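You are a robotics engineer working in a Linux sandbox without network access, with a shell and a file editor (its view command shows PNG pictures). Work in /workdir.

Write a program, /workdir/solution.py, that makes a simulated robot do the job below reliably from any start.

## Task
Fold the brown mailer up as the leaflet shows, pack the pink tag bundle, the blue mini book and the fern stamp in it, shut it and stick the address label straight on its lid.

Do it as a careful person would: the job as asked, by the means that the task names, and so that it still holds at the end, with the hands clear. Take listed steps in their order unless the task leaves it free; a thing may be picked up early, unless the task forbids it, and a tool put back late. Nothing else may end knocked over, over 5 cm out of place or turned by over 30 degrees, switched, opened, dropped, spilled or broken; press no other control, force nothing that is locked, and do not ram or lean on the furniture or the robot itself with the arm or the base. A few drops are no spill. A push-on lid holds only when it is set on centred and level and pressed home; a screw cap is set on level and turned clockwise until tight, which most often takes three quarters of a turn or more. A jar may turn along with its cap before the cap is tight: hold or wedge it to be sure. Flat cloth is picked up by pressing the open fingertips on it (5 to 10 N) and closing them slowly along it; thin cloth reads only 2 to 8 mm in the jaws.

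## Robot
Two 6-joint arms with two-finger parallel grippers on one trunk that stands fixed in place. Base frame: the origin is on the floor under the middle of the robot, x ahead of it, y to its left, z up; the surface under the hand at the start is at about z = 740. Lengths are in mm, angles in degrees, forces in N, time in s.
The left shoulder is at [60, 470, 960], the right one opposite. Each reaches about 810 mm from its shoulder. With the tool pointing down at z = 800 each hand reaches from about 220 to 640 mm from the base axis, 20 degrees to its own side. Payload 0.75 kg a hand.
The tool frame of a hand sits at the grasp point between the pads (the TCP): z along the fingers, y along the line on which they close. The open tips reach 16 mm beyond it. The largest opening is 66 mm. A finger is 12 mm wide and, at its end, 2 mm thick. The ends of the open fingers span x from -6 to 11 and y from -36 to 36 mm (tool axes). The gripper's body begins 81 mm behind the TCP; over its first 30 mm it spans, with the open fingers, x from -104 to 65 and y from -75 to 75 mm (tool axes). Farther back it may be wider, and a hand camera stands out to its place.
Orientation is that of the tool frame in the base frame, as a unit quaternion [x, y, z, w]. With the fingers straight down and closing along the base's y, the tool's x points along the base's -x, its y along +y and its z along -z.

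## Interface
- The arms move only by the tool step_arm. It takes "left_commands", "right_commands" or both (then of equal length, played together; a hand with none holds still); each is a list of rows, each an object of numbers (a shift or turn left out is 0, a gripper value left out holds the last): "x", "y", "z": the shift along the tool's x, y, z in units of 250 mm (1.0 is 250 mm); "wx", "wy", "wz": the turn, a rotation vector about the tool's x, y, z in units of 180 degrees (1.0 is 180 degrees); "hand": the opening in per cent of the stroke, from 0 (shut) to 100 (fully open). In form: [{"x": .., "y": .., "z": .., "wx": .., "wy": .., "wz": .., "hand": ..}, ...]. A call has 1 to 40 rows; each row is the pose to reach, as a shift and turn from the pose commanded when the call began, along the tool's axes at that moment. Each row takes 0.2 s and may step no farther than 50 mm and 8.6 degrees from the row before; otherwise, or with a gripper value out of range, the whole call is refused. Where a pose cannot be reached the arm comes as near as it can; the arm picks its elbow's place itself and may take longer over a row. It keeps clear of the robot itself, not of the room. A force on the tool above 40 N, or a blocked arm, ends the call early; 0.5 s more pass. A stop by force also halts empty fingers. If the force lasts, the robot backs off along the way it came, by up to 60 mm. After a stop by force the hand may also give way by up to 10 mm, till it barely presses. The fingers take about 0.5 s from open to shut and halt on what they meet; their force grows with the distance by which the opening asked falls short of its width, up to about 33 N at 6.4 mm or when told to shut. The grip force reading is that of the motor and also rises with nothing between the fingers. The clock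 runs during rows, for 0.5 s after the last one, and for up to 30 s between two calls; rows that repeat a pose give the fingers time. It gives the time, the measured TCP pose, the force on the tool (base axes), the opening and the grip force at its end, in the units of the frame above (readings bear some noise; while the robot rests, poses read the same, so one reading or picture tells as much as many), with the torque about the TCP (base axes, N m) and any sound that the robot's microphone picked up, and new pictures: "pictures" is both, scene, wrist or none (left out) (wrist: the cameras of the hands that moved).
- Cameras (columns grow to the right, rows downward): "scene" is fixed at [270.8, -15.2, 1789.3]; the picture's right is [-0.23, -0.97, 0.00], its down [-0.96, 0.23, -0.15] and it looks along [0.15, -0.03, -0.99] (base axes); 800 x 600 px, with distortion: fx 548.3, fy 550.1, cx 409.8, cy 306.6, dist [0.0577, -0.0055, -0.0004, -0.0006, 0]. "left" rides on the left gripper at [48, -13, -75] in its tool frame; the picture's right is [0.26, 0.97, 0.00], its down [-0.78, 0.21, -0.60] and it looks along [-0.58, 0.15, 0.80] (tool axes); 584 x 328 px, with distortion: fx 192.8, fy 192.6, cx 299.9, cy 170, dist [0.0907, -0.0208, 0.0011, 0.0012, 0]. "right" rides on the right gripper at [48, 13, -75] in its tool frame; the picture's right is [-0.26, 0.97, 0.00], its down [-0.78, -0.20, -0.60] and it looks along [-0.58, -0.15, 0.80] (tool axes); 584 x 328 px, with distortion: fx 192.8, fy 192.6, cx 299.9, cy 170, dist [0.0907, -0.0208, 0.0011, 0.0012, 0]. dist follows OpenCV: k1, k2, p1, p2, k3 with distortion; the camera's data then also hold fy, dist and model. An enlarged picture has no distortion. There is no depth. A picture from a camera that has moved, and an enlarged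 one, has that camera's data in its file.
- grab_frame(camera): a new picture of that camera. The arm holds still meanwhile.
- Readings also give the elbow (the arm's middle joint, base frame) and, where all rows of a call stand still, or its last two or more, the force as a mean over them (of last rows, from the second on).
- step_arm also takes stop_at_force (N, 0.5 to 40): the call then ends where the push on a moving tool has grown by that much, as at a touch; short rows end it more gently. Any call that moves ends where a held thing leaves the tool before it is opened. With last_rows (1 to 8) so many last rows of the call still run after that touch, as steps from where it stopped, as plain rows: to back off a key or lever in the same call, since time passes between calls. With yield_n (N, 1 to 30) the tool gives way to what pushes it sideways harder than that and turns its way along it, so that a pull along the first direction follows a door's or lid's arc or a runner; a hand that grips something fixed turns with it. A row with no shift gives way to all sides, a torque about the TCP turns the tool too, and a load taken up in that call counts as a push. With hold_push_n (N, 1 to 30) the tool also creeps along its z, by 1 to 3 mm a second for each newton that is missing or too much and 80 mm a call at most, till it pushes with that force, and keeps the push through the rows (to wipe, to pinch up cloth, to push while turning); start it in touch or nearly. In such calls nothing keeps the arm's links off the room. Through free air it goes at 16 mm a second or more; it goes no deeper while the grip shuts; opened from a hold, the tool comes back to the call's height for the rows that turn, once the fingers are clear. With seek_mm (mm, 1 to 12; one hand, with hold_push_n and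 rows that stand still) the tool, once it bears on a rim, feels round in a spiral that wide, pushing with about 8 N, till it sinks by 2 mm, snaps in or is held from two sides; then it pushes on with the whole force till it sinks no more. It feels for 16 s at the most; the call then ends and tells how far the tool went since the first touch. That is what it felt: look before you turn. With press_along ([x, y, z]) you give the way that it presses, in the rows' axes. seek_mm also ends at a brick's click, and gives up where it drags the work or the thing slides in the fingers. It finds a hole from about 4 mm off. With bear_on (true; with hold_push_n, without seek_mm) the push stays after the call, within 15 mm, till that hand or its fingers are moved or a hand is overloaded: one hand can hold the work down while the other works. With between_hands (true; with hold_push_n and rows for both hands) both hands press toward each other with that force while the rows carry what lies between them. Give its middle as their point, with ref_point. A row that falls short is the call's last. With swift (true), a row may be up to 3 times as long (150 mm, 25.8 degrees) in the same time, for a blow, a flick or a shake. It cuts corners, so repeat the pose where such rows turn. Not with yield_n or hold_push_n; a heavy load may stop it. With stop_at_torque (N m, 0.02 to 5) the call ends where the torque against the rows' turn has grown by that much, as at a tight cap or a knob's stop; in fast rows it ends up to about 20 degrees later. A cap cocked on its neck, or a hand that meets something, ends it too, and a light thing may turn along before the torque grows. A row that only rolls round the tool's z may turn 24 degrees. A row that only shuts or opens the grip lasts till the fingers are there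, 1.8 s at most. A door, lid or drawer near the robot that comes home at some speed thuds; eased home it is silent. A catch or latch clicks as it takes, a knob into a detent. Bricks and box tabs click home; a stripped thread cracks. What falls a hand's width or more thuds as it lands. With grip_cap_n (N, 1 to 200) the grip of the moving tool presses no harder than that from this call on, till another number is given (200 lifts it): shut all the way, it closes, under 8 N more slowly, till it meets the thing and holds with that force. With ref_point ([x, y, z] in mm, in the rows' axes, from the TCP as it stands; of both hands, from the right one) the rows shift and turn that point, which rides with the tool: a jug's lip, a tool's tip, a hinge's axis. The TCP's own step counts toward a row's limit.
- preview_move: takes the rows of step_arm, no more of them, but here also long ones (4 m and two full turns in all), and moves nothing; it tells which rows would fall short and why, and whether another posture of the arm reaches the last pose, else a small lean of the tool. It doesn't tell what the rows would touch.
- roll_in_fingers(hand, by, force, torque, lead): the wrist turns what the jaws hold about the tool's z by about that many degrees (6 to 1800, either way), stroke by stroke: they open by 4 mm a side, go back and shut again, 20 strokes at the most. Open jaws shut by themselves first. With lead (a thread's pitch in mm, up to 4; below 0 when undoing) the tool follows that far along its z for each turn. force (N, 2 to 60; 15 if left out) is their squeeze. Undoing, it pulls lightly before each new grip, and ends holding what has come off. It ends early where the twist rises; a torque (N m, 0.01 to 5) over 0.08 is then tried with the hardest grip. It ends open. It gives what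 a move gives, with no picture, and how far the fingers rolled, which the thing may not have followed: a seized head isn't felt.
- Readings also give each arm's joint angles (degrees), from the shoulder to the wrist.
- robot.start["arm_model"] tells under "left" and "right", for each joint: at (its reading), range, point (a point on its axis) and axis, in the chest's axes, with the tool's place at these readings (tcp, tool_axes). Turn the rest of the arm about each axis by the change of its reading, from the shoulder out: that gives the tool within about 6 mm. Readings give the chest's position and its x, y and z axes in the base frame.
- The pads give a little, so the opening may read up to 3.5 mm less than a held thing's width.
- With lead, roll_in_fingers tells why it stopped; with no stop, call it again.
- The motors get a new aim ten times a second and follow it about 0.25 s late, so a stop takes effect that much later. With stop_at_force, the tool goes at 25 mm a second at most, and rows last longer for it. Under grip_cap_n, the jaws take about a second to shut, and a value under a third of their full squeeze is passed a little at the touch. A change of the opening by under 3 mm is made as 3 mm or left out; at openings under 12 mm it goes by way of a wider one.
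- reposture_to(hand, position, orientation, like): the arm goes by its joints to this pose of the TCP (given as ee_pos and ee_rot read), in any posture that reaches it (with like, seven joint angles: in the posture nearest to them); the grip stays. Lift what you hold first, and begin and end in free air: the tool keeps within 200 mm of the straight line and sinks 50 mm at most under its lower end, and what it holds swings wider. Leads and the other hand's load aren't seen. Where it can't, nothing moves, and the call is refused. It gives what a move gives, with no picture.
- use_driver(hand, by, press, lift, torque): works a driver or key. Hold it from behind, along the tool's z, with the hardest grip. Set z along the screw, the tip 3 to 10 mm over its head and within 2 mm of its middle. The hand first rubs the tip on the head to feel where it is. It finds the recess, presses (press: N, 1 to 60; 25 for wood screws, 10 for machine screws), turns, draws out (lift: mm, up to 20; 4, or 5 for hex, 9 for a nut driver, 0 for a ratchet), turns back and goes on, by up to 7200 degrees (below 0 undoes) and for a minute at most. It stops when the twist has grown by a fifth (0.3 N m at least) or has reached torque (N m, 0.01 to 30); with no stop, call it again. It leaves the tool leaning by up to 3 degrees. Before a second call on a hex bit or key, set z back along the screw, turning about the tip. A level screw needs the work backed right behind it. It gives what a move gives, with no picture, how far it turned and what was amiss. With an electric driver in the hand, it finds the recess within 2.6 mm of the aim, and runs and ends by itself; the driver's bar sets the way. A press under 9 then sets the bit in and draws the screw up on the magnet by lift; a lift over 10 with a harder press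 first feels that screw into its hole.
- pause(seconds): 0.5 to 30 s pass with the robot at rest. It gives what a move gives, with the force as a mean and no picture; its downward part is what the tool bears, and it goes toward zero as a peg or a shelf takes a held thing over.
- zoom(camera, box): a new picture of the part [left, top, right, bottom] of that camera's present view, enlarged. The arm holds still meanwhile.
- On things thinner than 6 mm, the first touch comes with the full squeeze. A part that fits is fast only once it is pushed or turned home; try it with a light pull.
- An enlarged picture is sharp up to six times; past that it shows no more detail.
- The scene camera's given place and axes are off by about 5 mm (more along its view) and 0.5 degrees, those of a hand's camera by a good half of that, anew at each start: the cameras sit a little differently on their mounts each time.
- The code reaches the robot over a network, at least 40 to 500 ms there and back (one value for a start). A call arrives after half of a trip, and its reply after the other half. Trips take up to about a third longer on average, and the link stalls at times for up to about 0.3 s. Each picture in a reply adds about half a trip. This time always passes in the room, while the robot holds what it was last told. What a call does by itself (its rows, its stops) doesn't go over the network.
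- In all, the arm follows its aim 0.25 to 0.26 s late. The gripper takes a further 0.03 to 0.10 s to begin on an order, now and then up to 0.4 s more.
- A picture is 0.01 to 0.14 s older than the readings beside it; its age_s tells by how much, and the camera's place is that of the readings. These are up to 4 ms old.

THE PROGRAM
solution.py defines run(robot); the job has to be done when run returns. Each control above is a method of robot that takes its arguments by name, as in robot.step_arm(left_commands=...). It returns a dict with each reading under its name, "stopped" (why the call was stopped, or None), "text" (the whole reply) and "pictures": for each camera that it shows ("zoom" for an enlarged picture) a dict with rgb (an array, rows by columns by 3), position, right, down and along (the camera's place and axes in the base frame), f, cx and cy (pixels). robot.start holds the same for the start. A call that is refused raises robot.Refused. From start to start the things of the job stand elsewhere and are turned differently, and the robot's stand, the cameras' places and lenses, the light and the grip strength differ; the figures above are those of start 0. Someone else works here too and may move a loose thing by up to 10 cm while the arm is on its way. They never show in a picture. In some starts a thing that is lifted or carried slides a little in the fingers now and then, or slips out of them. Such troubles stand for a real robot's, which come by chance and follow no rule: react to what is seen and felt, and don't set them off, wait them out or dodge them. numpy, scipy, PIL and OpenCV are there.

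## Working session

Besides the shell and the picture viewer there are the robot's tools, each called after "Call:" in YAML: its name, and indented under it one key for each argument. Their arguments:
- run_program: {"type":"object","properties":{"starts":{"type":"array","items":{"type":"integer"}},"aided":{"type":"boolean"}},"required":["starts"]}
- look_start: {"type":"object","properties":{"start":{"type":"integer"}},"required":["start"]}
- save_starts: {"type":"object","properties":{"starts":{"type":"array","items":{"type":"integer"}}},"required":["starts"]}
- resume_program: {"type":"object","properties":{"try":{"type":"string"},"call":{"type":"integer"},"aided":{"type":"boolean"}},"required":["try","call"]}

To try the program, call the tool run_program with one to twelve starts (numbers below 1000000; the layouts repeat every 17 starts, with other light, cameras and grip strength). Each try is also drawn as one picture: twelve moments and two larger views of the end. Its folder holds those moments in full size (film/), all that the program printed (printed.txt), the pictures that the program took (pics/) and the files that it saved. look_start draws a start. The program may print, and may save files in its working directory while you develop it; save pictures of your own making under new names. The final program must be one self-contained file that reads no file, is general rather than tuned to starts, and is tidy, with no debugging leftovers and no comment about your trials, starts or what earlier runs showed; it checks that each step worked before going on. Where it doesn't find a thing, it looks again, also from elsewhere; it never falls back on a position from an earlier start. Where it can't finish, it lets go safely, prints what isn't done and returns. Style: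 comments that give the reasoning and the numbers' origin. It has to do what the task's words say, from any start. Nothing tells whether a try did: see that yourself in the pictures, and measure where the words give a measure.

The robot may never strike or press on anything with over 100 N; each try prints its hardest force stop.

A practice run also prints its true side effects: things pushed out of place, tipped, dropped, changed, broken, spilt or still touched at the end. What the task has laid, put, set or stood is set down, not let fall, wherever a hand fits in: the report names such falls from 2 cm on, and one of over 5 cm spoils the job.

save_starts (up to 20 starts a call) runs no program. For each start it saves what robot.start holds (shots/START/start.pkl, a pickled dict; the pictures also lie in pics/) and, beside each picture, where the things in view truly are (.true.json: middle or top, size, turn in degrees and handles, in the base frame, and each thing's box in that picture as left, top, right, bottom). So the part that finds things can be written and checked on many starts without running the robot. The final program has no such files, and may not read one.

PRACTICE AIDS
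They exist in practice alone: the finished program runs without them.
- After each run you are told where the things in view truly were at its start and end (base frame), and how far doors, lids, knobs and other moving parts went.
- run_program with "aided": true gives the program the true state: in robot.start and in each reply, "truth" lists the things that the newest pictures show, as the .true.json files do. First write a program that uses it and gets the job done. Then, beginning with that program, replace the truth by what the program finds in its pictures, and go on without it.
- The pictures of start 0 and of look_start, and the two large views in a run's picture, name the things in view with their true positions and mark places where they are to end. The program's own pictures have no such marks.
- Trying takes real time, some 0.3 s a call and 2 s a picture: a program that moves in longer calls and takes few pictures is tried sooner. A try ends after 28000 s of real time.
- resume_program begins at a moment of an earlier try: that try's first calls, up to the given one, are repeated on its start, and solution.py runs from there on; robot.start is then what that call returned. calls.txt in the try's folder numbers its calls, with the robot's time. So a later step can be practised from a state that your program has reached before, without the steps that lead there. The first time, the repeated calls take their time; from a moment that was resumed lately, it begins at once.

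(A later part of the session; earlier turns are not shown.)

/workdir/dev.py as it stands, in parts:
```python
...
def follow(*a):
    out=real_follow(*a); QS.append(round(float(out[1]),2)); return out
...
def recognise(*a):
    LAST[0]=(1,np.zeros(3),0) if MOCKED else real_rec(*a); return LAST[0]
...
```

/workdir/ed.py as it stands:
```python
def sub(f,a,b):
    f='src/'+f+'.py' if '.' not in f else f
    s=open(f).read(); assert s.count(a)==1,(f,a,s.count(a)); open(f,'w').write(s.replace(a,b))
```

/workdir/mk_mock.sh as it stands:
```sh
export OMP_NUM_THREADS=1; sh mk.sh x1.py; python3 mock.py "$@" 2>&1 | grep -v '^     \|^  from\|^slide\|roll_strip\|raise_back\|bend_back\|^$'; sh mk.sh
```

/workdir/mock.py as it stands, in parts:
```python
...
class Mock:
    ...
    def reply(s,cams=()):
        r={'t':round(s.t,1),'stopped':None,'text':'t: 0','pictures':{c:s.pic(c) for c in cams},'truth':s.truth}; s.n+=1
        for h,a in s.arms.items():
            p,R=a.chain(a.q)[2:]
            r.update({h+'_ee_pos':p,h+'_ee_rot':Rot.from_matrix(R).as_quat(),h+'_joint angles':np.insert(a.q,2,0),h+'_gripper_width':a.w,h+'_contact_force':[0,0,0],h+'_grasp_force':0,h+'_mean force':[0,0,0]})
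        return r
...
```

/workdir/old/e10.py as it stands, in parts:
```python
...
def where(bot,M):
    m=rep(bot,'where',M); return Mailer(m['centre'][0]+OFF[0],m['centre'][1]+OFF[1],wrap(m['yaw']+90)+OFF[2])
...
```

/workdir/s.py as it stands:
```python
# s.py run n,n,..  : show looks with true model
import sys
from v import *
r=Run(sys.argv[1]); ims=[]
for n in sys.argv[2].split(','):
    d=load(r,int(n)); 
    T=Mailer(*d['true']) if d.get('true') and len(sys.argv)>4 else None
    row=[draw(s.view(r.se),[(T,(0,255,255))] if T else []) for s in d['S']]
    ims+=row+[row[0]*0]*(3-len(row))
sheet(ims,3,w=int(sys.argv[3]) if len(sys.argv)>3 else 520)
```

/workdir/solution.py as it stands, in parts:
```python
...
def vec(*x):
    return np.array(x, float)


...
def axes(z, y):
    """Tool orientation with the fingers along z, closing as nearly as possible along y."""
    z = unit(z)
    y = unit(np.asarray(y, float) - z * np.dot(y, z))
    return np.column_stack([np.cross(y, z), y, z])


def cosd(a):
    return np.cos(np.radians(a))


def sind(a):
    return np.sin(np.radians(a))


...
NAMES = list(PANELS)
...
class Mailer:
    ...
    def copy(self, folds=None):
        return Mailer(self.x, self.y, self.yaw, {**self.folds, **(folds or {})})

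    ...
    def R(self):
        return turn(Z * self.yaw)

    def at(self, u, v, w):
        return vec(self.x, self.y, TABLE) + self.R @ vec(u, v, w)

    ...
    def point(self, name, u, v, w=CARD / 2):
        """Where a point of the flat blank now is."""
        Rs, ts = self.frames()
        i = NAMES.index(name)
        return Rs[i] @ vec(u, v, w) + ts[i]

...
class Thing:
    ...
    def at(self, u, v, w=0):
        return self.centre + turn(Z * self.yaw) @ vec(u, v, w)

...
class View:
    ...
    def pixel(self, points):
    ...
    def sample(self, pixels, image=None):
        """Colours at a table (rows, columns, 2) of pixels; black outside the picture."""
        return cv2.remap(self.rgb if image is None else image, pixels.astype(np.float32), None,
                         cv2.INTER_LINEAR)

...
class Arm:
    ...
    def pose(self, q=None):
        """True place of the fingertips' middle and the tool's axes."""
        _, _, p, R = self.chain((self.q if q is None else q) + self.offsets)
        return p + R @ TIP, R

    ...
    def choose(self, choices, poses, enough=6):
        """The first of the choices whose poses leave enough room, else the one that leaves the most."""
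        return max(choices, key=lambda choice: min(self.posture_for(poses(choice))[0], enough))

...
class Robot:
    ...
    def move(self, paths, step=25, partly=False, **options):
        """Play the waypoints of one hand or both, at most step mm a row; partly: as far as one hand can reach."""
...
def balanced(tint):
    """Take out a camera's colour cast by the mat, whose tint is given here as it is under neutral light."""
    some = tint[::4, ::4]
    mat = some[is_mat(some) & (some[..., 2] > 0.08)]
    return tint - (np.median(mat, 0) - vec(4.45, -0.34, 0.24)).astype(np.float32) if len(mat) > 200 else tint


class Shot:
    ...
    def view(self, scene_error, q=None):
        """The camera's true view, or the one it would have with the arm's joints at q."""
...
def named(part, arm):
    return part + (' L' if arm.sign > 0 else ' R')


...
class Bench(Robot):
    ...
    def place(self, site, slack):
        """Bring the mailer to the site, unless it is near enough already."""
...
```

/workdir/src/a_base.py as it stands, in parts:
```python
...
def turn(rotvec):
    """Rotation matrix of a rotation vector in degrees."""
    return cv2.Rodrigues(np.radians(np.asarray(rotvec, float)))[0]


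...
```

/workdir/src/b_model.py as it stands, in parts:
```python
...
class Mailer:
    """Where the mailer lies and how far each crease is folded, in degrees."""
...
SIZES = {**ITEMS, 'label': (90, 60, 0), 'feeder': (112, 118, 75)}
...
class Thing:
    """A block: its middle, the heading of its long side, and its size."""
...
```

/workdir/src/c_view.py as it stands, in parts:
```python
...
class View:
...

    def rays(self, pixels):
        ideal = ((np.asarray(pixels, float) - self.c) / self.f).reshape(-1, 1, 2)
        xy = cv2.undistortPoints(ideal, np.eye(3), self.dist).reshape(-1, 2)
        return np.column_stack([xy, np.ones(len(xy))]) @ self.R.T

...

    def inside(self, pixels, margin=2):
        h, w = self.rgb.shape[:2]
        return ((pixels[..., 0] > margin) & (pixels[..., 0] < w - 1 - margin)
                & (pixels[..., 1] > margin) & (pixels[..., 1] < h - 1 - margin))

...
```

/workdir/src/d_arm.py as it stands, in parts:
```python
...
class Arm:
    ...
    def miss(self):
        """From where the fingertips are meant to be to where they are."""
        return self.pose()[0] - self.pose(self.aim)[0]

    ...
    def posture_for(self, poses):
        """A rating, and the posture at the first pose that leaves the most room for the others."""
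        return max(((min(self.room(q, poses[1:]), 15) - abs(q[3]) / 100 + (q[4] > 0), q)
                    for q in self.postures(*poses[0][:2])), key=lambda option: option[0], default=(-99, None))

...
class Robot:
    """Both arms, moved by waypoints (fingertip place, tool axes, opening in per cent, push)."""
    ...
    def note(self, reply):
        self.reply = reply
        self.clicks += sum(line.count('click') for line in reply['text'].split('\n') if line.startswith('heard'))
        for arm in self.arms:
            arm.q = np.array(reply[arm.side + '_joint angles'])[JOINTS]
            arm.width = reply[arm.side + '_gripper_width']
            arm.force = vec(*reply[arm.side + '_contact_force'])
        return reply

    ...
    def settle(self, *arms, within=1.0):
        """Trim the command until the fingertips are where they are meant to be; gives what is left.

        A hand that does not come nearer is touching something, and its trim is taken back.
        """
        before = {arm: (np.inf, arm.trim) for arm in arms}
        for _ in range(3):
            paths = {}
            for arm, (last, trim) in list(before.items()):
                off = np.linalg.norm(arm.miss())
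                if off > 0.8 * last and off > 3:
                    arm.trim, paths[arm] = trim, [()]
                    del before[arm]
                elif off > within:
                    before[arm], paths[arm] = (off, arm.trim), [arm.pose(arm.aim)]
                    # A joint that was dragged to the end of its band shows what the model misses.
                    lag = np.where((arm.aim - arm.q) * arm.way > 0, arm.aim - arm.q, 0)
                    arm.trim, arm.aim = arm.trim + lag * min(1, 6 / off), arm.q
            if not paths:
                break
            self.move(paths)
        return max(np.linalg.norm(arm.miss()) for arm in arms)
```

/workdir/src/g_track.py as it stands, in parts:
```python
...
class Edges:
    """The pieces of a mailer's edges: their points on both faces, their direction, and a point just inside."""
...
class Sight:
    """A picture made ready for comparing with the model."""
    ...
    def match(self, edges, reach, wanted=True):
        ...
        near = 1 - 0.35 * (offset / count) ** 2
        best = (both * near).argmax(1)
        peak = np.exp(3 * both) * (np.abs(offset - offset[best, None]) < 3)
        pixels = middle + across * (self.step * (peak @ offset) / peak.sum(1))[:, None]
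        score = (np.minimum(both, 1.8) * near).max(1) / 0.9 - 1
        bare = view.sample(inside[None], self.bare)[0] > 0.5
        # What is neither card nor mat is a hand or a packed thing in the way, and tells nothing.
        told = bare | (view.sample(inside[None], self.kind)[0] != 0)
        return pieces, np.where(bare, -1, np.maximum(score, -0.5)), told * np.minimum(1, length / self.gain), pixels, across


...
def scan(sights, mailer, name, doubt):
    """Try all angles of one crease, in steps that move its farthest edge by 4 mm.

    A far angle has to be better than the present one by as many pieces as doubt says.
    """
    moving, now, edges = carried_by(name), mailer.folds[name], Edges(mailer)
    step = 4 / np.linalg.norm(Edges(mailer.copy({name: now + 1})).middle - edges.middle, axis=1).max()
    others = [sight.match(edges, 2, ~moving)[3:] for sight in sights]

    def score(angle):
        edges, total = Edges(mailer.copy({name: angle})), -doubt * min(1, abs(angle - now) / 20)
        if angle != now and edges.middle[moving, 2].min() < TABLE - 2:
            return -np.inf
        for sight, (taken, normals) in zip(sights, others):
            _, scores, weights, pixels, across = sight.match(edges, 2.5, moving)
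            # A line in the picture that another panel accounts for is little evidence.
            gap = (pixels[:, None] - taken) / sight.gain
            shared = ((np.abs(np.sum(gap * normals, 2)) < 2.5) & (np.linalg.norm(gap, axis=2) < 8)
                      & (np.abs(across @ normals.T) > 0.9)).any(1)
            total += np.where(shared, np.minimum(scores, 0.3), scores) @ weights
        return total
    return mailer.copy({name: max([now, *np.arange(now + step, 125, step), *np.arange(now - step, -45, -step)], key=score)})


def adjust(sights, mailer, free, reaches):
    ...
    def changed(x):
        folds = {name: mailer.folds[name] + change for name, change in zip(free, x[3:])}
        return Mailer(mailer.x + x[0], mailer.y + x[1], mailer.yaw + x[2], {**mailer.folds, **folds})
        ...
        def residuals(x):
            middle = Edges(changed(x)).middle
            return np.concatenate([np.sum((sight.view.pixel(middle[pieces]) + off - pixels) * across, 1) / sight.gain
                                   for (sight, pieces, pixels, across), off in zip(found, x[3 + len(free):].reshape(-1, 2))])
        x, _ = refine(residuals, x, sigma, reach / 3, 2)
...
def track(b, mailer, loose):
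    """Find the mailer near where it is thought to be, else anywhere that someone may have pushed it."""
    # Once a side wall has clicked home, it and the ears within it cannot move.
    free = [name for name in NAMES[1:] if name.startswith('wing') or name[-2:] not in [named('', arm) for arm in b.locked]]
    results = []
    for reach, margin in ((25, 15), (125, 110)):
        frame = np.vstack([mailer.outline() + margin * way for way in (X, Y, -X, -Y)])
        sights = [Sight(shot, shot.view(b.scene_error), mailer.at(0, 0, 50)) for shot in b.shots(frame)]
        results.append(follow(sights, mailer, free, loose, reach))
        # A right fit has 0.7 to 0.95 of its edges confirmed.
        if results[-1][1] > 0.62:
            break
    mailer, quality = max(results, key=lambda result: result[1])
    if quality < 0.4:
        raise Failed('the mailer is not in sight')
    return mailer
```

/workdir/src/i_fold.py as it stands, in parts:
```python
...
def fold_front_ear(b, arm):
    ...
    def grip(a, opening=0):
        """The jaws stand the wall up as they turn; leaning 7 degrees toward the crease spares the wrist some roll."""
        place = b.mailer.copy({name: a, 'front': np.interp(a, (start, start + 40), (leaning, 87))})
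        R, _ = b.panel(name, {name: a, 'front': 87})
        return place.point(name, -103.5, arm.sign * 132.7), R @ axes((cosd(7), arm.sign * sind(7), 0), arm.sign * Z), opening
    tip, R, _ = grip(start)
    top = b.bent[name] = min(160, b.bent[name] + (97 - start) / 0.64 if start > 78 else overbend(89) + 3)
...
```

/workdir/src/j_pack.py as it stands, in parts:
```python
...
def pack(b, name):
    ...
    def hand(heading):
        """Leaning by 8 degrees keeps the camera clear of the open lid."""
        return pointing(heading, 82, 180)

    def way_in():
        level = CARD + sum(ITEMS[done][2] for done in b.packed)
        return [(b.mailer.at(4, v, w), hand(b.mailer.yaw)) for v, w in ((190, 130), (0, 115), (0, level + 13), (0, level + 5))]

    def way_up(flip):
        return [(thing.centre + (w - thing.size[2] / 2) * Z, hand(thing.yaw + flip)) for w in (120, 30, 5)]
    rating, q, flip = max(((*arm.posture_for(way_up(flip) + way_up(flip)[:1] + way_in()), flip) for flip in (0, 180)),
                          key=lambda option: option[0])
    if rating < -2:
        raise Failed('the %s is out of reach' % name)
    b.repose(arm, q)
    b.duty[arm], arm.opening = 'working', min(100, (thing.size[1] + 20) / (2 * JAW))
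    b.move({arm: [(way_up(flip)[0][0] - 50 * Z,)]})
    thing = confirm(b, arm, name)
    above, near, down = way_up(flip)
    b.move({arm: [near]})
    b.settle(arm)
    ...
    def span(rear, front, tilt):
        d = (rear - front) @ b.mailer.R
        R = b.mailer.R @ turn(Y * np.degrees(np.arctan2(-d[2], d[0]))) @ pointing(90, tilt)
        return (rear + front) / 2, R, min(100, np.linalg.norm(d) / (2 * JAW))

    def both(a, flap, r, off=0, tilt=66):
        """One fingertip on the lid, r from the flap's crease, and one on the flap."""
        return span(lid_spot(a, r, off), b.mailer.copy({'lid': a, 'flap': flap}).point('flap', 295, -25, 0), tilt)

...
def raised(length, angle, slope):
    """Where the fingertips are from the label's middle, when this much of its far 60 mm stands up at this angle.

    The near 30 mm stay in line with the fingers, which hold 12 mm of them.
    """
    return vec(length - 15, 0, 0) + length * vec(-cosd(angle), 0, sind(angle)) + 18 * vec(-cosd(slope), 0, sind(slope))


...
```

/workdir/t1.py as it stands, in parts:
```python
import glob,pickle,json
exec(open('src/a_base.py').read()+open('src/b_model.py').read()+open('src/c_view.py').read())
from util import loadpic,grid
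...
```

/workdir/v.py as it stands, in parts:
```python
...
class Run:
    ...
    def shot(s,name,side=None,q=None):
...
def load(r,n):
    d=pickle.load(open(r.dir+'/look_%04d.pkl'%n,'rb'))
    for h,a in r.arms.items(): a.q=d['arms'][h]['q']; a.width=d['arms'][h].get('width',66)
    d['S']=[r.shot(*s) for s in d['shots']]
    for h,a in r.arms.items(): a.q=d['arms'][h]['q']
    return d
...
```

```bash
cd /workdir && cat > unused.py <<'E'
import ast,collections
src=open('solution.py').read(); T=ast.parse(src)
loads=collections.Counter()
for n in ast.walk(T):
    if isinstance(n,ast.Name) and isinstance(n.ctx,ast.Load): loads[n.id]+=1
    if isinstance(n,ast.Attribute) and isinstance(n.ctx,ast.Load): loads[n.attr]+=1
for n in ast.walk(T):
    if isinstance(n,(ast.FunctionDef,ast.ClassDef)) and not loads[n.name] and not n.name.startswith('__'): print('unused def',n.name)
    if isinstance(n,ast.Attribute) and isinstance(n.ctx,ast.Store) and not loads[n.attr]: print('unused attr',n.attr)
    if isinstance(n,ast.FunctionDef):
        l={m.id for m in ast.walk(n) if isinstance(m,ast.Name) and isinstance(m.ctx,ast.Load)}
        s={m.id for m in ast.walk(n) if isinstance(m,ast.Name) and isinstance(m.ctx,ast.Store)}|{a.arg for a in n.args.args}
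        u=s-l-{'_','self'}
        if u: print('unused local',n.name,u)
for n in T.body:
    if isinstance(n,ast.Assign):
        for m in ast.walk(n):
            if isinstance(m,ast.Name) and isinstance(m.ctx,ast.Store) and not loads[m.id]: print('unused global',m.id)
E
python3 unused.py; awk 'length>122{print NR": "length}' solution.py; grep -n "settle(" solution.py | grep -v "^[0-9]*: *\(b\|self\).settle"; grep -n "on_level\|rays" dev.py mock.py s.py
```

```text
unused def run
unused def on_level
997: 124
1052: 124
1072: 125
1099: 123
1608: 125
1822: 127
2028: 123
575:    def settle(self, *arms, within=1.0):
```

```bash
cd /workdir && cat > e.py <<'E'
from ed import sub
f='src/c_view.py'
s=open(f).read(); a=s.index('    def rays('); b=s.index('    def inside(')
open(f,'w').write(s[:a]+s[b:])
f='src/d_arm.py'
sub(f,"            arm.force = vec(*reply[arm.side + '_contact_force'])\n","")
sub(f,"        return max(np.linalg.norm(arm.miss()) for arm in arms)\n","")
sub(f,"where they are meant to be; gives what is left.","where they are meant to be.")
f='src/g_track.py'
sub(f,'''        return pieces, np.where(bare, -1, np.maximum(score, -0.5)), told * np.minimum(1, length / self.gain), pixels, across
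''','''        weight = told * np.minimum(1, length / self.gain)
        return pieces, np.where(bare, -1, np.maximum(score, -0.5)), weight, pixels, across
''')
sub(f,'''    return mailer.copy({name: max([now, *np.arange(now + step, 125, step), *np.arange(now - step, -45, -step)], key=score)})
''','''    angles = [now, *np.arange(now + step, 125, step), *np.arange(now - step, -45, -step)]
    return mailer.copy({name: max(angles, key=score)})
''')
sub(f,'''            middle = Edges(changed(x)).middle
''','''            middle, offs = Edges(changed(x)).middle, x[3 + len(free):].reshape(-1, 2)
''')
sub(f,"in zip(found, x[3 + len(free):].reshape(-1, 2))])","in zip(found, offs)])")
sub(f,'''    free = [name for name in NAMES[1:] if name.startswith('wing') or name[-2:] not in [named('', arm) for arm in b.locked]]
''','''    fixed = [named('', arm) for arm in b.locked]
    free = [name for name in NAMES[1:] if name.startswith('wing') or name[-2:] not in fixed]
''')
sub('src/i_fold.py','''        return place.point(name, -103.5, arm.sign * 132.7), R @ axes((cosd(7), arm.sign * sind(7), 0), arm.sign * Z), opening
''','''        return (place.point(name, -103.5, arm.sign * 132.7),
                R @ axes((cosd(7), arm.sign * sind(7), 0), arm.sign * Z), opening)
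''')
f='src/j_pack.py'
sub(f,'''    rating, q, flip = max(((*arm.posture_for(way_up(flip) + way_up(flip)[:1] + way_in()), flip) for flip in (0, 180)),
                          key=lambda option: option[0])
''','''    rating, q, flip = max(((*arm.posture_for(way_up(flip) + way_up(flip)[:1] + way_in()), flip)
                           for flip in (0, 180)), key=lambda option: option[0])
''')
open('dev.py','a').write('''real_note=Robot.note
def note(b,reply):
    for arm in b.arms: arm.force=vec(*reply[arm.side+'_contact_force'])
    return real_note(b,reply)
Robot.note=note
''')
E
PYTHONPATH=. python3 e.py; cat src/*.py > solution.py; awk 'length>120{print NR": "$0}' solution.py
```

```text
839:     tint = view.sample(view.pixel(origin + span[:, None, None] * R[:, 0] + span[:, None] * R[:, 1]), balanced(shot.tint))
852:         score = contrast / (contrast + 0.2) * (steps / (steps + 0.03 * cell)).mean(0) * around[..., 1].prod(0) ** 2 * near
1458:     """The hand that is to reach behind the back wall, and a site on its side of the table, if things leave room there."""
1815:         return [(b.mailer.at(4, v, w), hand(b.mailer.yaw)) for v, w in ((190, 130), (0, 115), (0, level + 13), (0, level + 5))]
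1940:     first = arm.choose([both(start, 86 + start / 5, 12 + max(start, 0) ** 2 / 90, 8, tilt) for tilt in (66, 60, 54, 48)],
2021:     b.move({arm: [(label.at(*raised(0, 0, slope) * (1, 1, part)), None, 42 - 32 * part) for part in (0.25, 0.5, 0.75, 1)]})
```

```bash
cd /workdir && cat > e.py <<'E'
from ed import sub
f='src/g_things.py'
sub(f,'''    tint = view.sample(view.pixel(origin + span[:, None, None] * R[:, 0] + span[:, None] * R[:, 1]), balanced(shot.tint))
''','''    grid = origin + span[:, None, None] * R[:, 0] + span[:, None] * R[:, 1]
    tint = view.sample(view.pixel(grid), balanced(shot.tint))
''')
sub(f,'''        score = contrast / (contrast + 0.2) * (steps / (steps + 0.03 * cell)).mean(0) * around[..., 1].prod(0) ** 2 * near
''','''        outline = (steps / (steps + 0.03 * cell)).mean(0)
        score = contrast / (contrast + 0.2) * outline * around[..., 1].prod(0) ** 2 * near
''')
sub('src/i_fold.py',"The hand that is to reach behind the back wall, and a site on its side of the table, if things leave room there.","The hand that is to reach behind the back wall, and a site on its side, if things leave room there.")
f='src/j_pack.py'
sub(f,'''        return [(b.mailer.at(4, v, w), hand(b.mailer.yaw)) for v, w in ((190, 130), (0, 115), (0, level + 13), (0, level + 5))]
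''','''        return [(b.mailer.at(4, v, w), hand(b.mailer.yaw))
                for v, w in ((190, 130), (0, 115), (0, level + 13), (0, level + 5))]
''')
sub(f,'''    first = arm.choose([both(start, 86 + start / 5, 12 + max(start, 0) ** 2 / 90, 8, tilt) for tilt in (66, 60, 54, 48)],
                       lambda pose: [(pose[0] + 42 * Z, pose[1]), pose])
''','''    choices = [both(start, 86 + start / 5, 12 + max(start, 0) ** 2 / 90, 8, tilt) for tilt in (66, 60, 54, 48)]
    first = arm.choose(choices, lambda pose: [(pose[0] + 42 * Z, pose[1]), pose])
''')
sub(f,'''    b.move({arm: [(label.at(*raised(0, 0, slope) * (1, 1, part)), None, 42 - 32 * part) for part in (0.25, 0.5, 0.75, 1)]})
''','''    b.move({arm: [(label.at(*raised(0, 0, slope) * (1, 1, part)), None, 42 - 32 * part)
                  for part in (0.25, 0.5, 0.75, 1)]})
''')
E
PYTHONPATH=. python3 e.py; sh mk_mock.sh 10 2>&1 | tail -4; cat src/*.py > solution.py; python3 -m py_compile solution.py; awk 'length>120' solution.py | wc -l; python3 unused.py; sed -n 1,30p ev2.py; sed -n 1,25p s.py
```

```text
630 label in hand (1, array([0., 0., 0.]), 0) (array([0., 0., 0.]), np.float64(0.0)) width 2.2
The label lies 0 degrees off straight.
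The mailer is folded, packed, shut and labelled.
start 10 t 1259 calls 675
0
unused def run
exec(open('v.py').read())
cv2.setNumThreads(1)
for dn in sorted(sum((glob.glob('runs/'+a) for a in sys.argv[1:]),[])):
    r=Run(dn[5:])
    for f in r.looks:
        d=pickle.load(open(f,'rb'))
        if d['kind'] not in('check_item','check_label'): continue
        d=load(r,int(f[-8:-4])); s=d['S'][0]; t=d['truth'][d['name']]; name=d['name'].replace('address ','')
        c,off=r.OFF; p=turn(Z*off[2])@(vec(*t['centre'])-c)+c+vec(off[0],off[1],SIZES[name][2]/2); yaw=t['yaw']+off[2]+90*(name=='label')
        t0=time.time(); sc,sh,y=recognise(s,s.view(r.se),name,p,turn(Z*yaw),25,0.7,np.arange(-12,12.1,1)); print(dn,name,round(sc,2),sh,y,round(time.time()-t0,2))
# s.py run n,n,..  : show looks with true model
import sys
from v import *
r=Run(sys.argv[1]); ims=[]
for n in sys.argv[2].split(','):
    d=load(r,int(n)); 
    T=Mailer(*d['true']) if d.get('true') and len(sys.argv)>4 else None
    row=[draw(s.view(r.se),[(T,(0,255,255))] if T else []) for s in d['S']]
    ims+=row+[row[0]*0]*(3-len(row))
sheet(ims,3,w=int(sys.argv[3]) if len(sys.argv)>3 else 520)
```

```bash
cd /workdir && sed -n 1,30p v.py; cat > t86.py <<'E'
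exec(open('v.py').read())
r=Run('067_start53')
for f in r.looks:
    d=pickle.load(open(f,'rb')); n=int(f[-8:-4])
    if d['kind']=='track' and d['loose'] and 300<n<420:
        d=load(r,n); M=Mailer(*d['prior'])
        S=[Sight(s,s.view(r.se),M.at(0,0,50)) for s in d['S']]
        m,q=follow(S,M,NAMES[1:],d['loose'],25)
        print(n,round(q,2),max(abs(m.folds[k]-d['seen'][3][k]) for k in NAMES))
    if d['kind']=='spot' and d['reach']==40 and 'tag' in d['name']:
        d=load(r,n); s=d['S'][0]; g=Thing(*d['guess'],SIZES[d['name']])
        print(n,recognise(s,s.view(r.se),d['name'],g.at(0,0,8),turn(Z*g.yaw),40,0.7,(-4,0,4)))
E
python3 t86.py
```

```text
import glob,pickle,json,sys,time,os
exec(''.join(open(f).read() for f in sorted(glob.glob('src/*.py'))))
from util import grid,loadpic
np.set_printoptions(precision=1,suppress=True,linewidth=200)
class Run:
    def __init__(s,name):
        s.dir=glob.glob('runs/'+name)[0]; s.k=int(s.dir.split('start')[1]); s.looks=sorted(glob.glob(s.dir+'/look_*.pkl'))
        s.files=sorted(glob.glob(s.dir+'/pics/*.png'),key=lambda f:(int(f.split('/')[-1].split('_')[0]),f))
        n0=s.files[0].split('/')[-1].split('_')[0]; s.files=[f for f in s.files if f.split('/')[-1].split('_')[0]!=n0]
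        st=pickle.load(open(f'shots/{s.k%17}/start.pkl','rb'))
        if os.path.exists(f'shots/{s.k}/start.pkl'): st=pickle.load(open(f'shots/{s.k}/start.pkl','rb'))
        s.start=st; s.arms={h:Arm(h,st) for h in('left','right')}; d=pickle.load(open(s.looks[-1],'rb')); s.se=d['scene_error']; s.OFF=d['OFF']
        for h,a in s.arms.items(): a.offsets,a.mount=d['arms'][h]['offsets'],d['arms'][h]['mount']
    def shot(s,name,side=None,q=None):
        p=loadpic((s.files[name][:-4]) if isinstance(name,int) else s.dir+'/pics/'+name)
        if side is None and isinstance(name,str) and name.split('_')[1] in s.arms: side=name.split('_')[1]
        if not side: return Shot(p)
        a=s.arms[side]
        if q is None:
            p0=s.start['pictures'][side]; tcp,R=a.tool; off=R.T@(p0['position']-tcp); Q=R.T@np.column_stack([p0['right'],p0['down'],p0['along']])
            R=Rot.from_matrix(np.column_stack([p['right'],p['down'],p['along']])@Q.T).as_matrix(); o=a.offsets; a.offsets=o*0
            q=max(a.postures(p['position']-R@off+R@TIP,R),key=lambda q:q[4]); a.offsets=o
        a.q=q; return Shot(p,a)
def draw(view,M,scale=1,extra=()):
    im=cv2.resize(view.rgb[:,:,::-1],None,fx=scale,fy=scale,interpolation=cv2.INTER_CUBIC).copy()
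    for Mk,c in ([(M,(0,255,255))] if isinstance(M,Mailer) else M):
        fr=Mk.frames(); P=rim_points(fr,view.eye,np.arange(len(RIM_PANEL)))[0]; s=1.-covered(fr,view.eye,P)
        for p in view.pixel(P[(s>0.985)&((P-view.eye)@view.R[:,2]>10)]): cv2.circle(im,tuple(int(x) for x in (p+.5)*scale),1,c,-1)
    for P in extra: cv2.circle(im,tuple(int(x) for x in (view.pixel(P)+.5)*scale),3,(0,0,255),1)
    return im
317 0.91 0.027094955369000084
342 0.89 0.17314161065709133
352 0.89 0.04677908825472876
390 0.91 0.022123235512975015
405 0.9 0.32412375684352135
667 (np.float32(0.7178552), array([0.7, 0. , 0. ]), 0)
671 (np.float32(0.71590775), array([ 0.7, -0.7,  0. ]), 0)
676 (np.float32(0.70204836), array([1.4, 0. , 0. ]), 0)
```

```bash
cd /workdir && cat src/*.py > solution.py && cp solution.py old/final_068.py && df -h /workdir | tail -1 && tail -22 solution.py
```

```text
/dev/vda        252G  4.8G   77G   6% /
    print('The label lies %.0f degrees off straight.' % abs(label.yaw - meant.yaw))


def run(robot):
    b = Bench(robot)
    steps = [('finding the things', survey), ('folding the mailer', fold_box),
             *[('packing the ' + name, lambda b, name=name: b.until(lambda: name in b.packed, lambda: pack(b, name), 6))
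               for name in ITEMS],
             ('shutting the mailer', shut_box),
             ('sticking the label on', lambda b: b.until(lambda: b.stuck, lambda: stick_label(b))),
             ('smoothing the label', smooth_label)]
    for i, (_, step) in enumerate(steps):
        try:
            step(b)
        except (Failed, robot.Refused) as trouble:
            print('Stopped: %s. Not done: %s.' % (trouble, ', '.join(what for what, _ in steps[i:])))
            # A hand that is stopped on its way out gets another go from where it then is.
            for _ in range(3):
                with suppress(Failed, robot.Refused):
                    b.let_go()
            return
    print('The mailer is folded, packed, shut and labelled.')
```

Call:
run_program:
  starts: [100,101,102,103,104,105,106,107,108,109,110,111]

```text
start 100: the program ran to its end; ended at 1689 s after 882 calls; force stops 0; side effects: none; picture: runs/068_start100/film.png
truly, at the start (base frame, mm): brown mailer middle [310.0, 61.0, 741.0], turned -79.0 degrees; pink tag bundle middle [501.0, 339.0, 748.0], turned -115.0 degrees; brown mailer inside top [314.0, 62.0, 743.0], turned -79.0 degrees; blue mini book middle [600.0, 365.0, 748.0], turned 80.0 degrees; fern stamp middle [373.0, 380.0, 748.0], turned -32.0 degrees; address label middle [467.0, -340.0, 815.0], turned -101.0 degrees; brown mailer left back ear middle [383.0, 195.0, 741.0], turned to 0.0 degrees (shut 90.0, open 0.0); brown mailer left inner wall middle [271.0, 267.0, 741.0], turned to 0.0 degrees (shut 90.0, open 0.0); brown mailer left wall top middle [278.0, 228.0, 741.0], turned to 0.0 degrees (shut 90.0, open 0.0); brown mailer left lid wing middle [481.0, 205.0, 741.0], turned to 0.0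 degrees (shut 90.0, open 0.0); brown mailer left outer wall middle [286.0, 189.0, 741.0], turned to 0.0 degrees (shut 90.0, open 0.0); brown mailer right outer wall middle [334.0, -66.0, 741.0], turned to 0.0 degrees (shut 90.0, open 0.0); brown mailer right wall top middle [342.0, -105.0, 741.0], turned to 0.0 degrees (shut 90.0, open 0.0); brown mailer right back ear middle [427.0, -36.0, 741.0], turned to 0.0 degrees (shut 90.0, open 0.0); brown mailer right inner wall middle [349.0, -144.0, 741.0], turned to 0.0 degrees (shut 90.0, open 0.0); brown mailer right front ear middle [237.0, -72.0, 741.0], turned to -0.0 degrees (shut 90.0, open 0.0)
truly, at the end (base frame, mm): brown mailer middle [475.0, 208.0, 741.0], turned -88.0 degrees; pink tag bundle middle [507.0, 371.0, 748.0], turned -103.0 degrees; brown mailer inside top [479.0, 208.0, 743.0], turned -88.0 degrees; blue mini book middle [600.0, 365.0, 748.0], turned 80.0 degrees; fern stamp middle [373.0, 380.0, 748.0], turned -32.0 degrees; address label middle [467.0, -340.0, 815.0], turned -101.0 degrees; brown mailer tuck flap middle [413.0, 207.0, 900.0], turned to -10.0 degrees (shut 90.0, open 0.0); brown mailer left front ear middle [390.0, 299.0, 781.0], turned to 84.2 degrees (shut 90.0, open 0.0); brown mailer left lid wing middle [483.0, 318.0, 844.0], turned to 5.7 degrees (shut 90.0, open 0.0); brown mailer left inner wall middle [470.0, 372.0, 832.0], turned to 18.0 degrees (shut 90.0, open 0.0); brown mailer lid middle [488.0, 209.0, 846.0], turned to 59.7 degrees (shut 90.0, open 0.0); brown mailer left wall top middle [471.0, 355.0, 797.0], turned to 0.8 degrees (shut 90.0, open 0.0); brown mailer front wall middle [380.0, 206.0, 756.0], turned to 23.9 degrees (shut 90.0, open 0.0); brown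 mailer left outer wall middle [472.0, 327.0, 768.0], turned to 46.1 degrees (shut 90.0, open 0.0); brown mailer left back ear middle [507.0, 301.0, 777.0], turned to 86.4 degrees (shut 90.0, open 0.0); label feeder middle [505.0, -347.0, 777.0], turned -101.0 degrees
truly, parts that move: brown mailer left back ear turns from 90 (shut) to 0 (open) degrees: 0 at the start, -18.8 to 150 on the way, 86.4 at the end; brown mailer left inner wall turns from 90 (shut) to 0 (open) degrees: 0 at the start, 0 to 41.9 on the way, 18 at the end; brown mailer left wall top turns from 90 (shut) to 0 (open) degrees: 0 at the start, -1.6 to 13.9 on the way, 0.8 at the end; brown mailer left lid wing turns from 90 (shut) to 0 (open) degrees: 0 at the start, -4.9 to 54.9 on the way, 5.7 at the end; brown mailer left outer wall turns from 90 (shut) to 0 (open) degrees: 0 at the start, 0 to 89.9 on the way, 46.1 at the end; brown mailer right outer wall turns from 90 (shut) to 0 (open) degrees: 0 at the start, -3.2 to 1.4 on the way, 0 at the end; brown mailer right wall top turns from 90 (shut) to 0 (open) degrees: 0 at the start, -0.2 to 1.7 on the way, -0 at the end; brown mailer right back ear turns from 90 (shut) to 0 (open) degrees: 0 at the start, -7 to 154 on the way, 87.6 at the end
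 wall is not between the jaws; letting go and looking again
the front wall is not between the jaws; letting go and looking again
the front wall is not between the jaws; letting go and looking again
the front wall is not between the jaws; letting go and looking again
the right hand cannot reach its work; letting go and looking again
the right hand cannot reach its work; letting go and looking again
the right hand cannot reach its work; letting go and looking again
the right hand cannot reach its work; letting go and looking again
the right hand cannot reach its work; letting go and looking again
the right hand cannot reach its work; letting go and looking again
the right hand cannot reach its work; letting go and looking again
the right hand cannot reach its work; letting go and looking again
the right hand cannot reach its work; letting go and looking again
the right hand cannot reach its work; letting go and looking again
the right hand cannot reach its work; letting go and looking again
the right hand cannot reach its work; letting go and looking again
the right hand cannot reach its work; letting go and looking again
the right hand cannot reach its work; letting go and looking again
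the right hand cannot reach its work; letting go and looking again
the right hand cannot reach its work; letting go and looking again
the right hand cannot reach its work; letting go and looking again
the right hand cannot reach its work; letting go and looking again
the right hand cannot reach its work; letting go and looking again
the right hand cannot reach its work; letting go and looking again
the right hand cannot reach its work; letting go and looking again
the right hand cannot reach its work; letting go and looking again
the right hand cannot reach its work; letting go and looking again
the right hand cannot reach its work; letting go and looking again
the right hand cannot reach its work; letting go and looking again
the right hand cannot reach its work; letting go and looking again
the right hand cannot reach its work; letting go and looking again
the right hand cannot reach its work; letting go and looking again
the right hand cannot reach its work; letting go and looking again
the right hand cannot reach its work; letting go and looking again
Stopped: the right hand cannot reach its work. Not done: folding the mailer, packing the pink tag bundle, packing the blue mini book, packing the fern stamp, shutting the mailer, sticking the label on, smoothing the label.

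start 101: the program ran to its end; ended at 1879 s after 978 calls; force stops 0; side effects: none; picture: runs/068_start101/film.png
truly, at the start (base frame, mm): brown mailer middle [332.0, -29.0, 741.0], turned -87.0 degrees; pink tag bundle middle [447.0, 400.0, 748.0], turned -108.0 degrees; brown mailer inside top [336.0, -29.0, 743.0], turned -87.0 degrees; blue mini book middle [540.0, 340.0, 748.0], turned 75.0 degrees; fern stamp middle [297.0, 290.0, 748.0], turned -36.0 degrees; address label middle [380.0, -379.0, 815.0], turned -65.0 degrees; brown mailer right outer wall middle [339.0, -159.0, 741.0], turned to 0.0 degrees (shut 90.0, open 0.0); brown mailer back wall middle [430.0, -23.0, 741.0], turned to -0.0 degrees (shut 90.0, open 0.0); brown mailer front wall middle [234.0, -35.0, 741.0], turned to 0.0 degrees (shut 90.0, open 0.0); brown mailer right back ear middle [435.0, -141.0, 741.0], turned to 0.0 degrees (shut 90.0, open 0.0); brown mailer right wall top middle [342.0, -199.0, 741.0], turned to 0.0 degrees (shut 90.0, open 0.0); brown mailer right front ear middle [242.0, -152.0, 741.0], turned to -0.0 degrees (shut 90.0, open 0.0); brown mailer right inner wall middle [344.0, -238.0, 741.0], turned to 0.0 degrees (shut 90.0, open 0.0); brown mailer left outer wall middle [324.0, 101.0, 741.0], turned to 0.0 degrees (shut 90.0, open 0.0); brown mailer left back ear middle [421.0, 94.0, 741.0], turned to 0.0 degrees (shut 90.0, open 0.0); brown mailer left front ear middle [228.0, 83.0, 741.0], turned to -0.0 degrees (shut 90.0, open 0.0)
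truly, at the end (base frame, mm): brown mailer middle [371.0, -26.0, 741.0], turned -90.0 degrees; pink tag bundle middle [377.0, -29.0, 751.0], turned 179.0 degrees; brown mailer inside top [375.0, -26.0, 743.0], turned -90.0 degrees; blue mini book middle [373.0, -28.0, 767.0], turned 1.0 degrees; fern stamp middle [375.0, -26.0, 784.0], turned -180.0 degrees; address label middle [371.0, -47.0, 814.0], turned -90.0 degrees; label feeder middle [413.0, -363.0, 777.0], turned -64.0 degrees; brown mailer right wall top middle [371.0, -116.0, 815.0], turned to 80.6 degrees (shut 90.0, open 0.0); brown mailer left wall top middle [371.0, 64.0, 815.0], turned to 80.4 degrees (shut 90.0, open 0.0); brown mailer right front ear middle [337.0, -116.0, 777.0], turned to 89.6 degrees (shut 90.0, open 0.0); brown mailer right outer wall middle [371.0, -119.0, 778.0], turned to 89.7 degrees (shut 90.0, open 0.0); brown mailer right inner wall middle [371.0, -112.0, 780.0], turned to 98.8 degrees (shut 90.0, open 0.0); brown mailer left front ear middle [337.0, 64.0, 777.0], turned to 89.6 degrees (shut 90.0, open 0.0); brown mailer left outer wall middle [371.0, 68.0, 778.0], turned to 89.7 degrees (shut 90.0, open 0.0); brown mailer right lid wing middle [373.0, -103.0, 785.0], turned to 100.5 degrees (shut 90.0, open 0.0); brown mailer left inner wall middle [371.0, 61.0, 780.0], turned to 98.9 degrees (shut 90.0, open 0.0)
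truly, parts that move: brown mailer right outer wall turns from 90 (shut) to 0 (open) degrees: 0 at the start, -3.8 to 90.4 on the way, 89.7 at the end; brown mailer back wall turns from 90 (shut) to 0 (open) degrees: -0 at the start, -0 to 154.3 on the way, 90.7 at the end; brown mailer front wall turns from 90 (shut) to 0 (open) degrees: 0 at the start, 0 to 152 on the way, 89.4 at the end; brown mailer right back ear turns from 90 (shut) to 0 (open) degrees: 0 at the start, -49.6 to 152.1 on the way, 89.6 at the end; brown mailer right wall top turns from 90 (shut) to 0 (open) degrees: 0 at the start, -1.1 to 98.3 on the way, 80.6 at the end; brown mailer right front ear turns from 90 (shut) to 0 (open) degrees: -0 at the start, -48.1 to 147.8 on the way, 89.6 at the end; brown mailer right inner wall turns from 90 (shut) to 0 (open) degrees: 0 at the start, 0 to 105 on the way, 98.8 at the end; brown mailer left outer wall turns from 90 (shut) to 0 (open) degrees: 0 at the start, 0 to 92.1 on the way, 89.7 at the end
The label lies 0 degrees off straight.
The mailer is folded, packed, shut and labelled.

start 102: the program ran to its end; ended at 1864 s after 917 calls; force stops 0; side effects: none; picture: runs/068_start102/film.png
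truly, at the start (base frame, mm): brown mailer middle [313.0, -26.0, 741.0], turned -113.0 degrees; pink tag bundle middle [476.0, 286.0, 748.0], turned -85.0 degrees; brown mailer inside top [317.0, -27.0, 743.0], turned -113.0 degrees; blue mini book middle [567.0, 329.0, 748.0], turned -153.0 degrees; fern stamp middle [393.0, 274.0, 748.0], turned 42.0 degrees; address label middle [495.0, -375.0, 815.0], turned -71.0 degrees; brown mailer left inner wall middle [394.0, 167.0, 741.0], turned to 0.0 degrees (shut 90.0, open 0.0); brown mailer left wall top middle [379.0, 131.0, 741.0], turned to 0.0 degrees (shut 90.0, open 0.0); brown mailer back wall middle [404.0, -64.0, 741.0], turned to -0.0 degrees (shut 90.0, open 0.0); brown mailer right back ear middle [357.0, -172.0, 741.0], turned to 0.0 degrees (shut 90.0, open 0.0); brown mailer left outer wall middle [364.0, 94.0, 741.0], turned to 0.0 degrees (shut 90.0, open 0.0); brown mailer right outer wall middle [263.0, -146.0, 741.0], turned to 0.0 degrees (shut 90.0, open 0.0); brown mailer left front ear middle [270.0, 120.0, 741.0], turned to -0.0 degrees (shut 90.0, open 0.0); brown mailer right wall top middle [248.0, -183.0, 741.0], turned to 0.0 degrees (shut 90.0, open 0.0); brown mailer right lid wing middle [451.0, -202.0, 741.0], turned to 0.0 degrees (shut 90.0, open 0.0); brown mailer lid middle [493.0, -101.0, 741.0], turned to -0.0 degrees (shut 90.0, open 0.0)
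truly, at the end (base frame, mm): brown mailer middle [364.0, -23.0, 741.0], turned -91.0 degrees; pink tag bundle middle [369.0, -25.0, 751.0], turned 180.0 degrees; brown mailer inside top [368.0, -23.0, 743.0], turned -91.0 degrees; blue mini book middle [368.0, -22.0, 767.0], turned 178.0 degrees; fern stamp middle [365.0, -20.0, 784.0], turned -1.0 degrees; address label middle [361.0, -43.0, 814.0], turned -91.0 degrees; brown mailer right wall top middle [362.0, -113.0, 815.0], turned to 81.5 degrees (shut 90.0, open 0.0); brown mailer left wall top middle [366.0, 67.0, 815.0], turned to 81.1 degrees (shut 90.0, open 0.0); brown mailer right outer wall middle [362.0, -116.0, 778.0], turned to 89.7 degrees (shut 90.0, open 0.0); brown mailer right front ear middle [328.0, -112.0, 777.0], turned to 89.6 degrees (shut 90.0, open 0.0); label feeder middle [530.0, -362.0, 777.0], turned -71.0 degrees; brown mailer right inner wall middle [362.0, -109.0, 780.0], turned to 97.8 degrees (shut 90.0, open 0.0); brown mailer left front ear middle [331.0, 68.0, 777.0], turned to 89.6 degrees (shut 90.0, open 0.0); brown mailer left outer wall middle [366.0, 71.0, 778.0], turned to 89.7 degrees (shut 90.0, open 0.0); brown mailer right lid wing middle [364.0, -100.0, 785.0], turned to 100.5 degrees (shut 90.0, open 0.0); brown mailer left inner wall middle [365.0, 63.0, 780.0], turned to 98.3 degrees (shut 90.0, open 0.0)
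truly, parts that move: brown mailer left inner wall turns from 90 (shut) to 0 (open) degrees: 0 at the start, 0 to 110 on the way, 98.3 at the end; brown mailer left wall top turns from 90 (shut) to 0 (open) degrees: 0 at the start, -1.2 to 97.8 on the way, 81.1 at the end; brown mailer back wall turns from 90 (shut) to 0 (open) degrees: -0 at the start, -0 to 148.1 on the way, 90.7 at the end; brown mailer right back ear turns from 90 (shut) to 0 (open) degrees: 0 at the start, -27.8 to 149.7 on the way, 89.6 at the end; brown mailer left outer wall turns from 90 (shut) to 0 (open) degrees: 0 at the start, 0 to 90.7 on the way, 89.7 at the end; brown mailer right outer wall turns from 90 (shut) to 0 (open) degrees: 0 at the start, -3.4 to 90.5 on the way, 89.7 at the end; brown mailer left front ear turns from 90 (shut) to 0 (open) degrees: -0 at the start, -34.2 to 147.3 on the way, 89.6 at the end; brown mailer right wall top turns from 90 (shut) to 0 (open) degrees: 0 at the start, -1.2 to 98.3 on the way, 81.5 at the end
The label lies 0 degrees off straight.
The mailer is folded, packed, shut and labelled.

start 103: the program ran to its end; ended at 1680 s after 994 calls; force stops 0; side effects: none; picture: runs/068_start103/film.png
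truly, at the start (base frame, mm): brown mailer middle [297.0, 7.0, 741.0], turned -95.0 degrees; pink tag bundle middle [409.0, 372.0, 748.0], turned -71.0 degrees; brown mailer inside top [301.0, 7.0, 743.0], turned -95.0 degrees; blue mini book middle [505.0, 379.0, 748.0], turned -99.0 degrees; fern stamp middle [319.0, 349.0, 748.0], turned -8.0 degrees; address label middle [422.0, -306.0, 815.0], turned -98.0 degrees; brown mailer front wall middle [200.0, 16.0, 741.0], turned to 0.0 degrees (shut 90.0, open 0.0); brown mailer back wall middle [395.0, -2.0, 741.0], turned to -0.0 degrees (shut 90.0, open 0.0); brown mailer right outer wall middle [285.0, -122.0, 741.0], turned to 0.0 degrees (shut 90.0, open 0.0); brown mailer right front ear middle [190.0, -101.0, 741.0], turned to -0.0 degrees (shut 90.0, open 0.0); brown mailer left inner wall middle [317.0, 215.0, 741.0], turned to 0.0 degrees (shut 90.0, open 0.0); brown mailer right back ear middle [382.0, -119.0, 741.0], turned to 0.0 degrees (shut 90.0, open 0.0); brown mailer left outer wall middle [310.0, 136.0, 741.0], turned to 0.0 degrees (shut 90.0, open 0.0); brown mailer right wall top middle [281.0, -162.0, 741.0], turned to 0.0 degrees (shut 90.0, open 0.0); brown mailer left wall top middle [313.0, 176.0, 741.0], turned to 0.0 degrees (shut 90.0, open 0.0); brown mailer left front ear middle [212.0, 133.0, 741.0], turned to -0.0 degrees (shut 90.0, open 0.0)
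truly, at the end (base frame, mm): brown mailer middle [366.0, -18.0, 741.0], turned -89.0 degrees; pink tag bundle middle [372.0, -18.0, 751.0], turned -178.0 degrees; brown mailer inside top [370.0, -18.0, 743.0], turned -89.0 degrees; blue mini book middle [371.0, -15.0, 767.0], turned -178.0 degrees; fern stamp middle [382.0, -19.0, 784.0], turned 180.0 degrees; address label middle [370.0, -36.0, 815.0], turned -88.0 degrees; label feeder middle [459.0, -311.0, 777.0], turned -98.0 degrees; brown mailer right wall top middle [369.0, -108.0, 815.0], turned to 82.1 degrees (shut 90.0, open 0.0); brown mailer left wall top middle [364.0, 72.0, 815.0], turned to 80.1 degrees (shut 90.0, open 0.0); brown mailer right front ear middle [334.0, -109.0, 777.0], turned to 89.6 degrees (shut 90.0, open 0.0); brown mailer right outer wall middle [369.0, -111.0, 778.0], turned to 89.7 degrees (shut 90.0, open 0.0); brown mailer left outer wall middle [364.0, 76.0, 778.0], turned to 89.7 degrees (shut 90.0, open 0.0); brown mailer right inner wall middle [369.0, -104.0, 779.0], turned to 97.3 degrees (shut 90.0, open 0.0); brown mailer left front ear middle [330.0, 71.0, 777.0], turned to 89.6 degrees (shut 90.0, open 0.0); brown mailer right lid wing middle [370.0, -95.0, 785.0], turned to 100.0 degrees (shut 90.0, open 0.0); brown mailer left inner wall middle [364.0, 69.0, 780.0], turned to 99.2 degrees (shut 90.0, open 0.0)
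truly, parts that move: brown mailer front wall turns from 90 (shut) to 0 (open) degrees: 0 at the start, 0 to 146.8 on the way, 89.4 at the end; brown mailer back wall turns from 90 (shut) to 0 (open) degrees: -0 at the start, -0 to 148.7 on the way, 90.7 at the end; brown mailer right outer wall turns from 90 (shut) to 0 (open) degrees: 0 at the start, -4.1 to 90.7 on the way, 89.7 at the end; brown mailer right front ear turns from 90 (shut) to 0 (open) degrees: -0 at the start, -27.9 to 146.9 on the way, 89.6 at the end; brown mailer left inner wall turns from 90 (shut) to 0 (open) degrees: 0 at the start, 0 to 111.5 on the way, 99.2 at the end; brown mailer right back ear turns from 90 (shut) to 0 (open) degrees: 0 at the start, -14.8 to 151.4 on the way, 89.6 at the end; brown mailer left outer wall turns from 90 (shut) to 0 (open) degrees: 0 at the start, 0 to 92.4 on the way, 89.7 at the end; brown mailer right wall top turns from 90 (shut) to 0 (open) degrees: 0 at the start, -1.2 to 98.3 on the way, 82.1 at the end
stopped in row 7 (left hand): the held thing left the tool; the commanded pose is now the measured one; letting go and looking again
the pink tag bundle is not between the jaws; letting go and looking again
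The label lies 0 degrees off straight.
The mailer is folded, packed, shut and labelled.

start 104: the program ran to its end; ended at 2081 s after 1132 calls; force stops 0; side effects: none; picture: runs/068_start104/film.png
truly, at the start (base frame, mm): brown mailer middle [288.0, 17.0, 741.0], turned -87.0 degrees; pink tag bundle middle [434.0, 333.0, 748.0], turned -90.0 degrees; brown mailer inside top [292.0, 17.0, 743.0], turned -87.0 degrees; blue mini book middle [545.0, 329.0, 748.0], turned 68.0 degrees; fern stamp middle [336.0, 392.0, 748.0], turned -90.0 degrees; address label middle [378.0, -333.0, 815.0], turned -109.0 degrees; brown mailer front wall middle [191.0, 11.0, 741.0], turned to 0.0 degrees (shut 90.0, open 0.0); brown mailer back wall middle [386.0, 22.0, 741.0], turned to -0.0 degrees (shut 90.0, open 0.0); brown mailer right outer wall middle [295.0, -113.0, 741.0], turned to 0.0 degrees (shut 90.0, open 0.0); brown mailer right front ear middle [198.0, -106.0, 741.0], turned to -0.0 degrees (shut 90.0, open 0.0); brown mailer right back ear middle [391.0, -96.0, 741.0], turned to 0.0 degrees (shut 90.0, open 0.0); brown mailer right wall top middle [297.0, -153.0, 741.0], turned to 0.0 degrees (shut 90.0, open 0.0); brown mailer left outer wall middle [281.0, 146.0, 741.0], turned to 0.0 degrees (shut 90.0, open 0.0); brown mailer left front ear middle [185.0, 129.0, 741.0], turned to -0.0 degrees (shut 90.0, open 0.0); brown mailer left back ear middle [379.0, 139.0, 741.0], turned to 0.0 degrees (shut 90.0, open 0.0); brown mailer right inner wall middle [299.0, -192.0, 741.0], turned to 0.0 degrees (shut 90.0, open 0.0)
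truly, at the end (base frame, mm): brown mailer middle [363.0, -18.0, 741.0], turned -89.0 degrees; pink tag bundle middle [366.0, -18.0, 751.0], turned -179.0 degrees; brown mailer inside top [367.0, -18.0, 743.0], turned -89.0 degrees; blue mini book middle [367.0, -18.0, 767.0], turned 1.0 degrees; fern stamp middle [368.0, -17.0, 784.0], turned -178.0 degrees; address label middle [366.0, -41.0, 815.0], turned -89.0 degrees; label feeder middle [414.0, -345.0, 777.0], turned -109.0 degrees; brown mailer right wall top middle [365.0, -108.0, 815.0], turned to 81.8 degrees (shut 90.0, open 0.0); brown mailer left wall top middle [362.0, 72.0, 815.0], turned to 81.2 degrees (shut 90.0, open 0.0); brown mailer right front ear middle [331.0, -109.0, 777.0], turned to 89.6 degrees (shut 90.0, open 0.0); brown mailer right outer wall middle [365.0, -112.0, 778.0], turned to 89.7 degrees (shut 90.0, open 0.0); brown mailer left outer wall middle [362.0, 75.0, 778.0], turned to 89.7 degrees (shut 90.0, open 0.0); brown mailer left front ear middle [328.0, 71.0, 777.0], turned to 89.6 degrees (shut 90.0, open 0.0); brown mailer right inner wall middle [365.0, -105.0, 779.0], turned to 97.5 degrees (shut 90.0, open 0.0); brown mailer left inner wall middle [362.0, 68.0, 780.0], turned to 98.1 degrees (shut 90.0, open 0.0); brown mailer right lid wing middle [366.0, -95.0, 785.0], turned to 100.5 degrees (shut 90.0, open 0.0)
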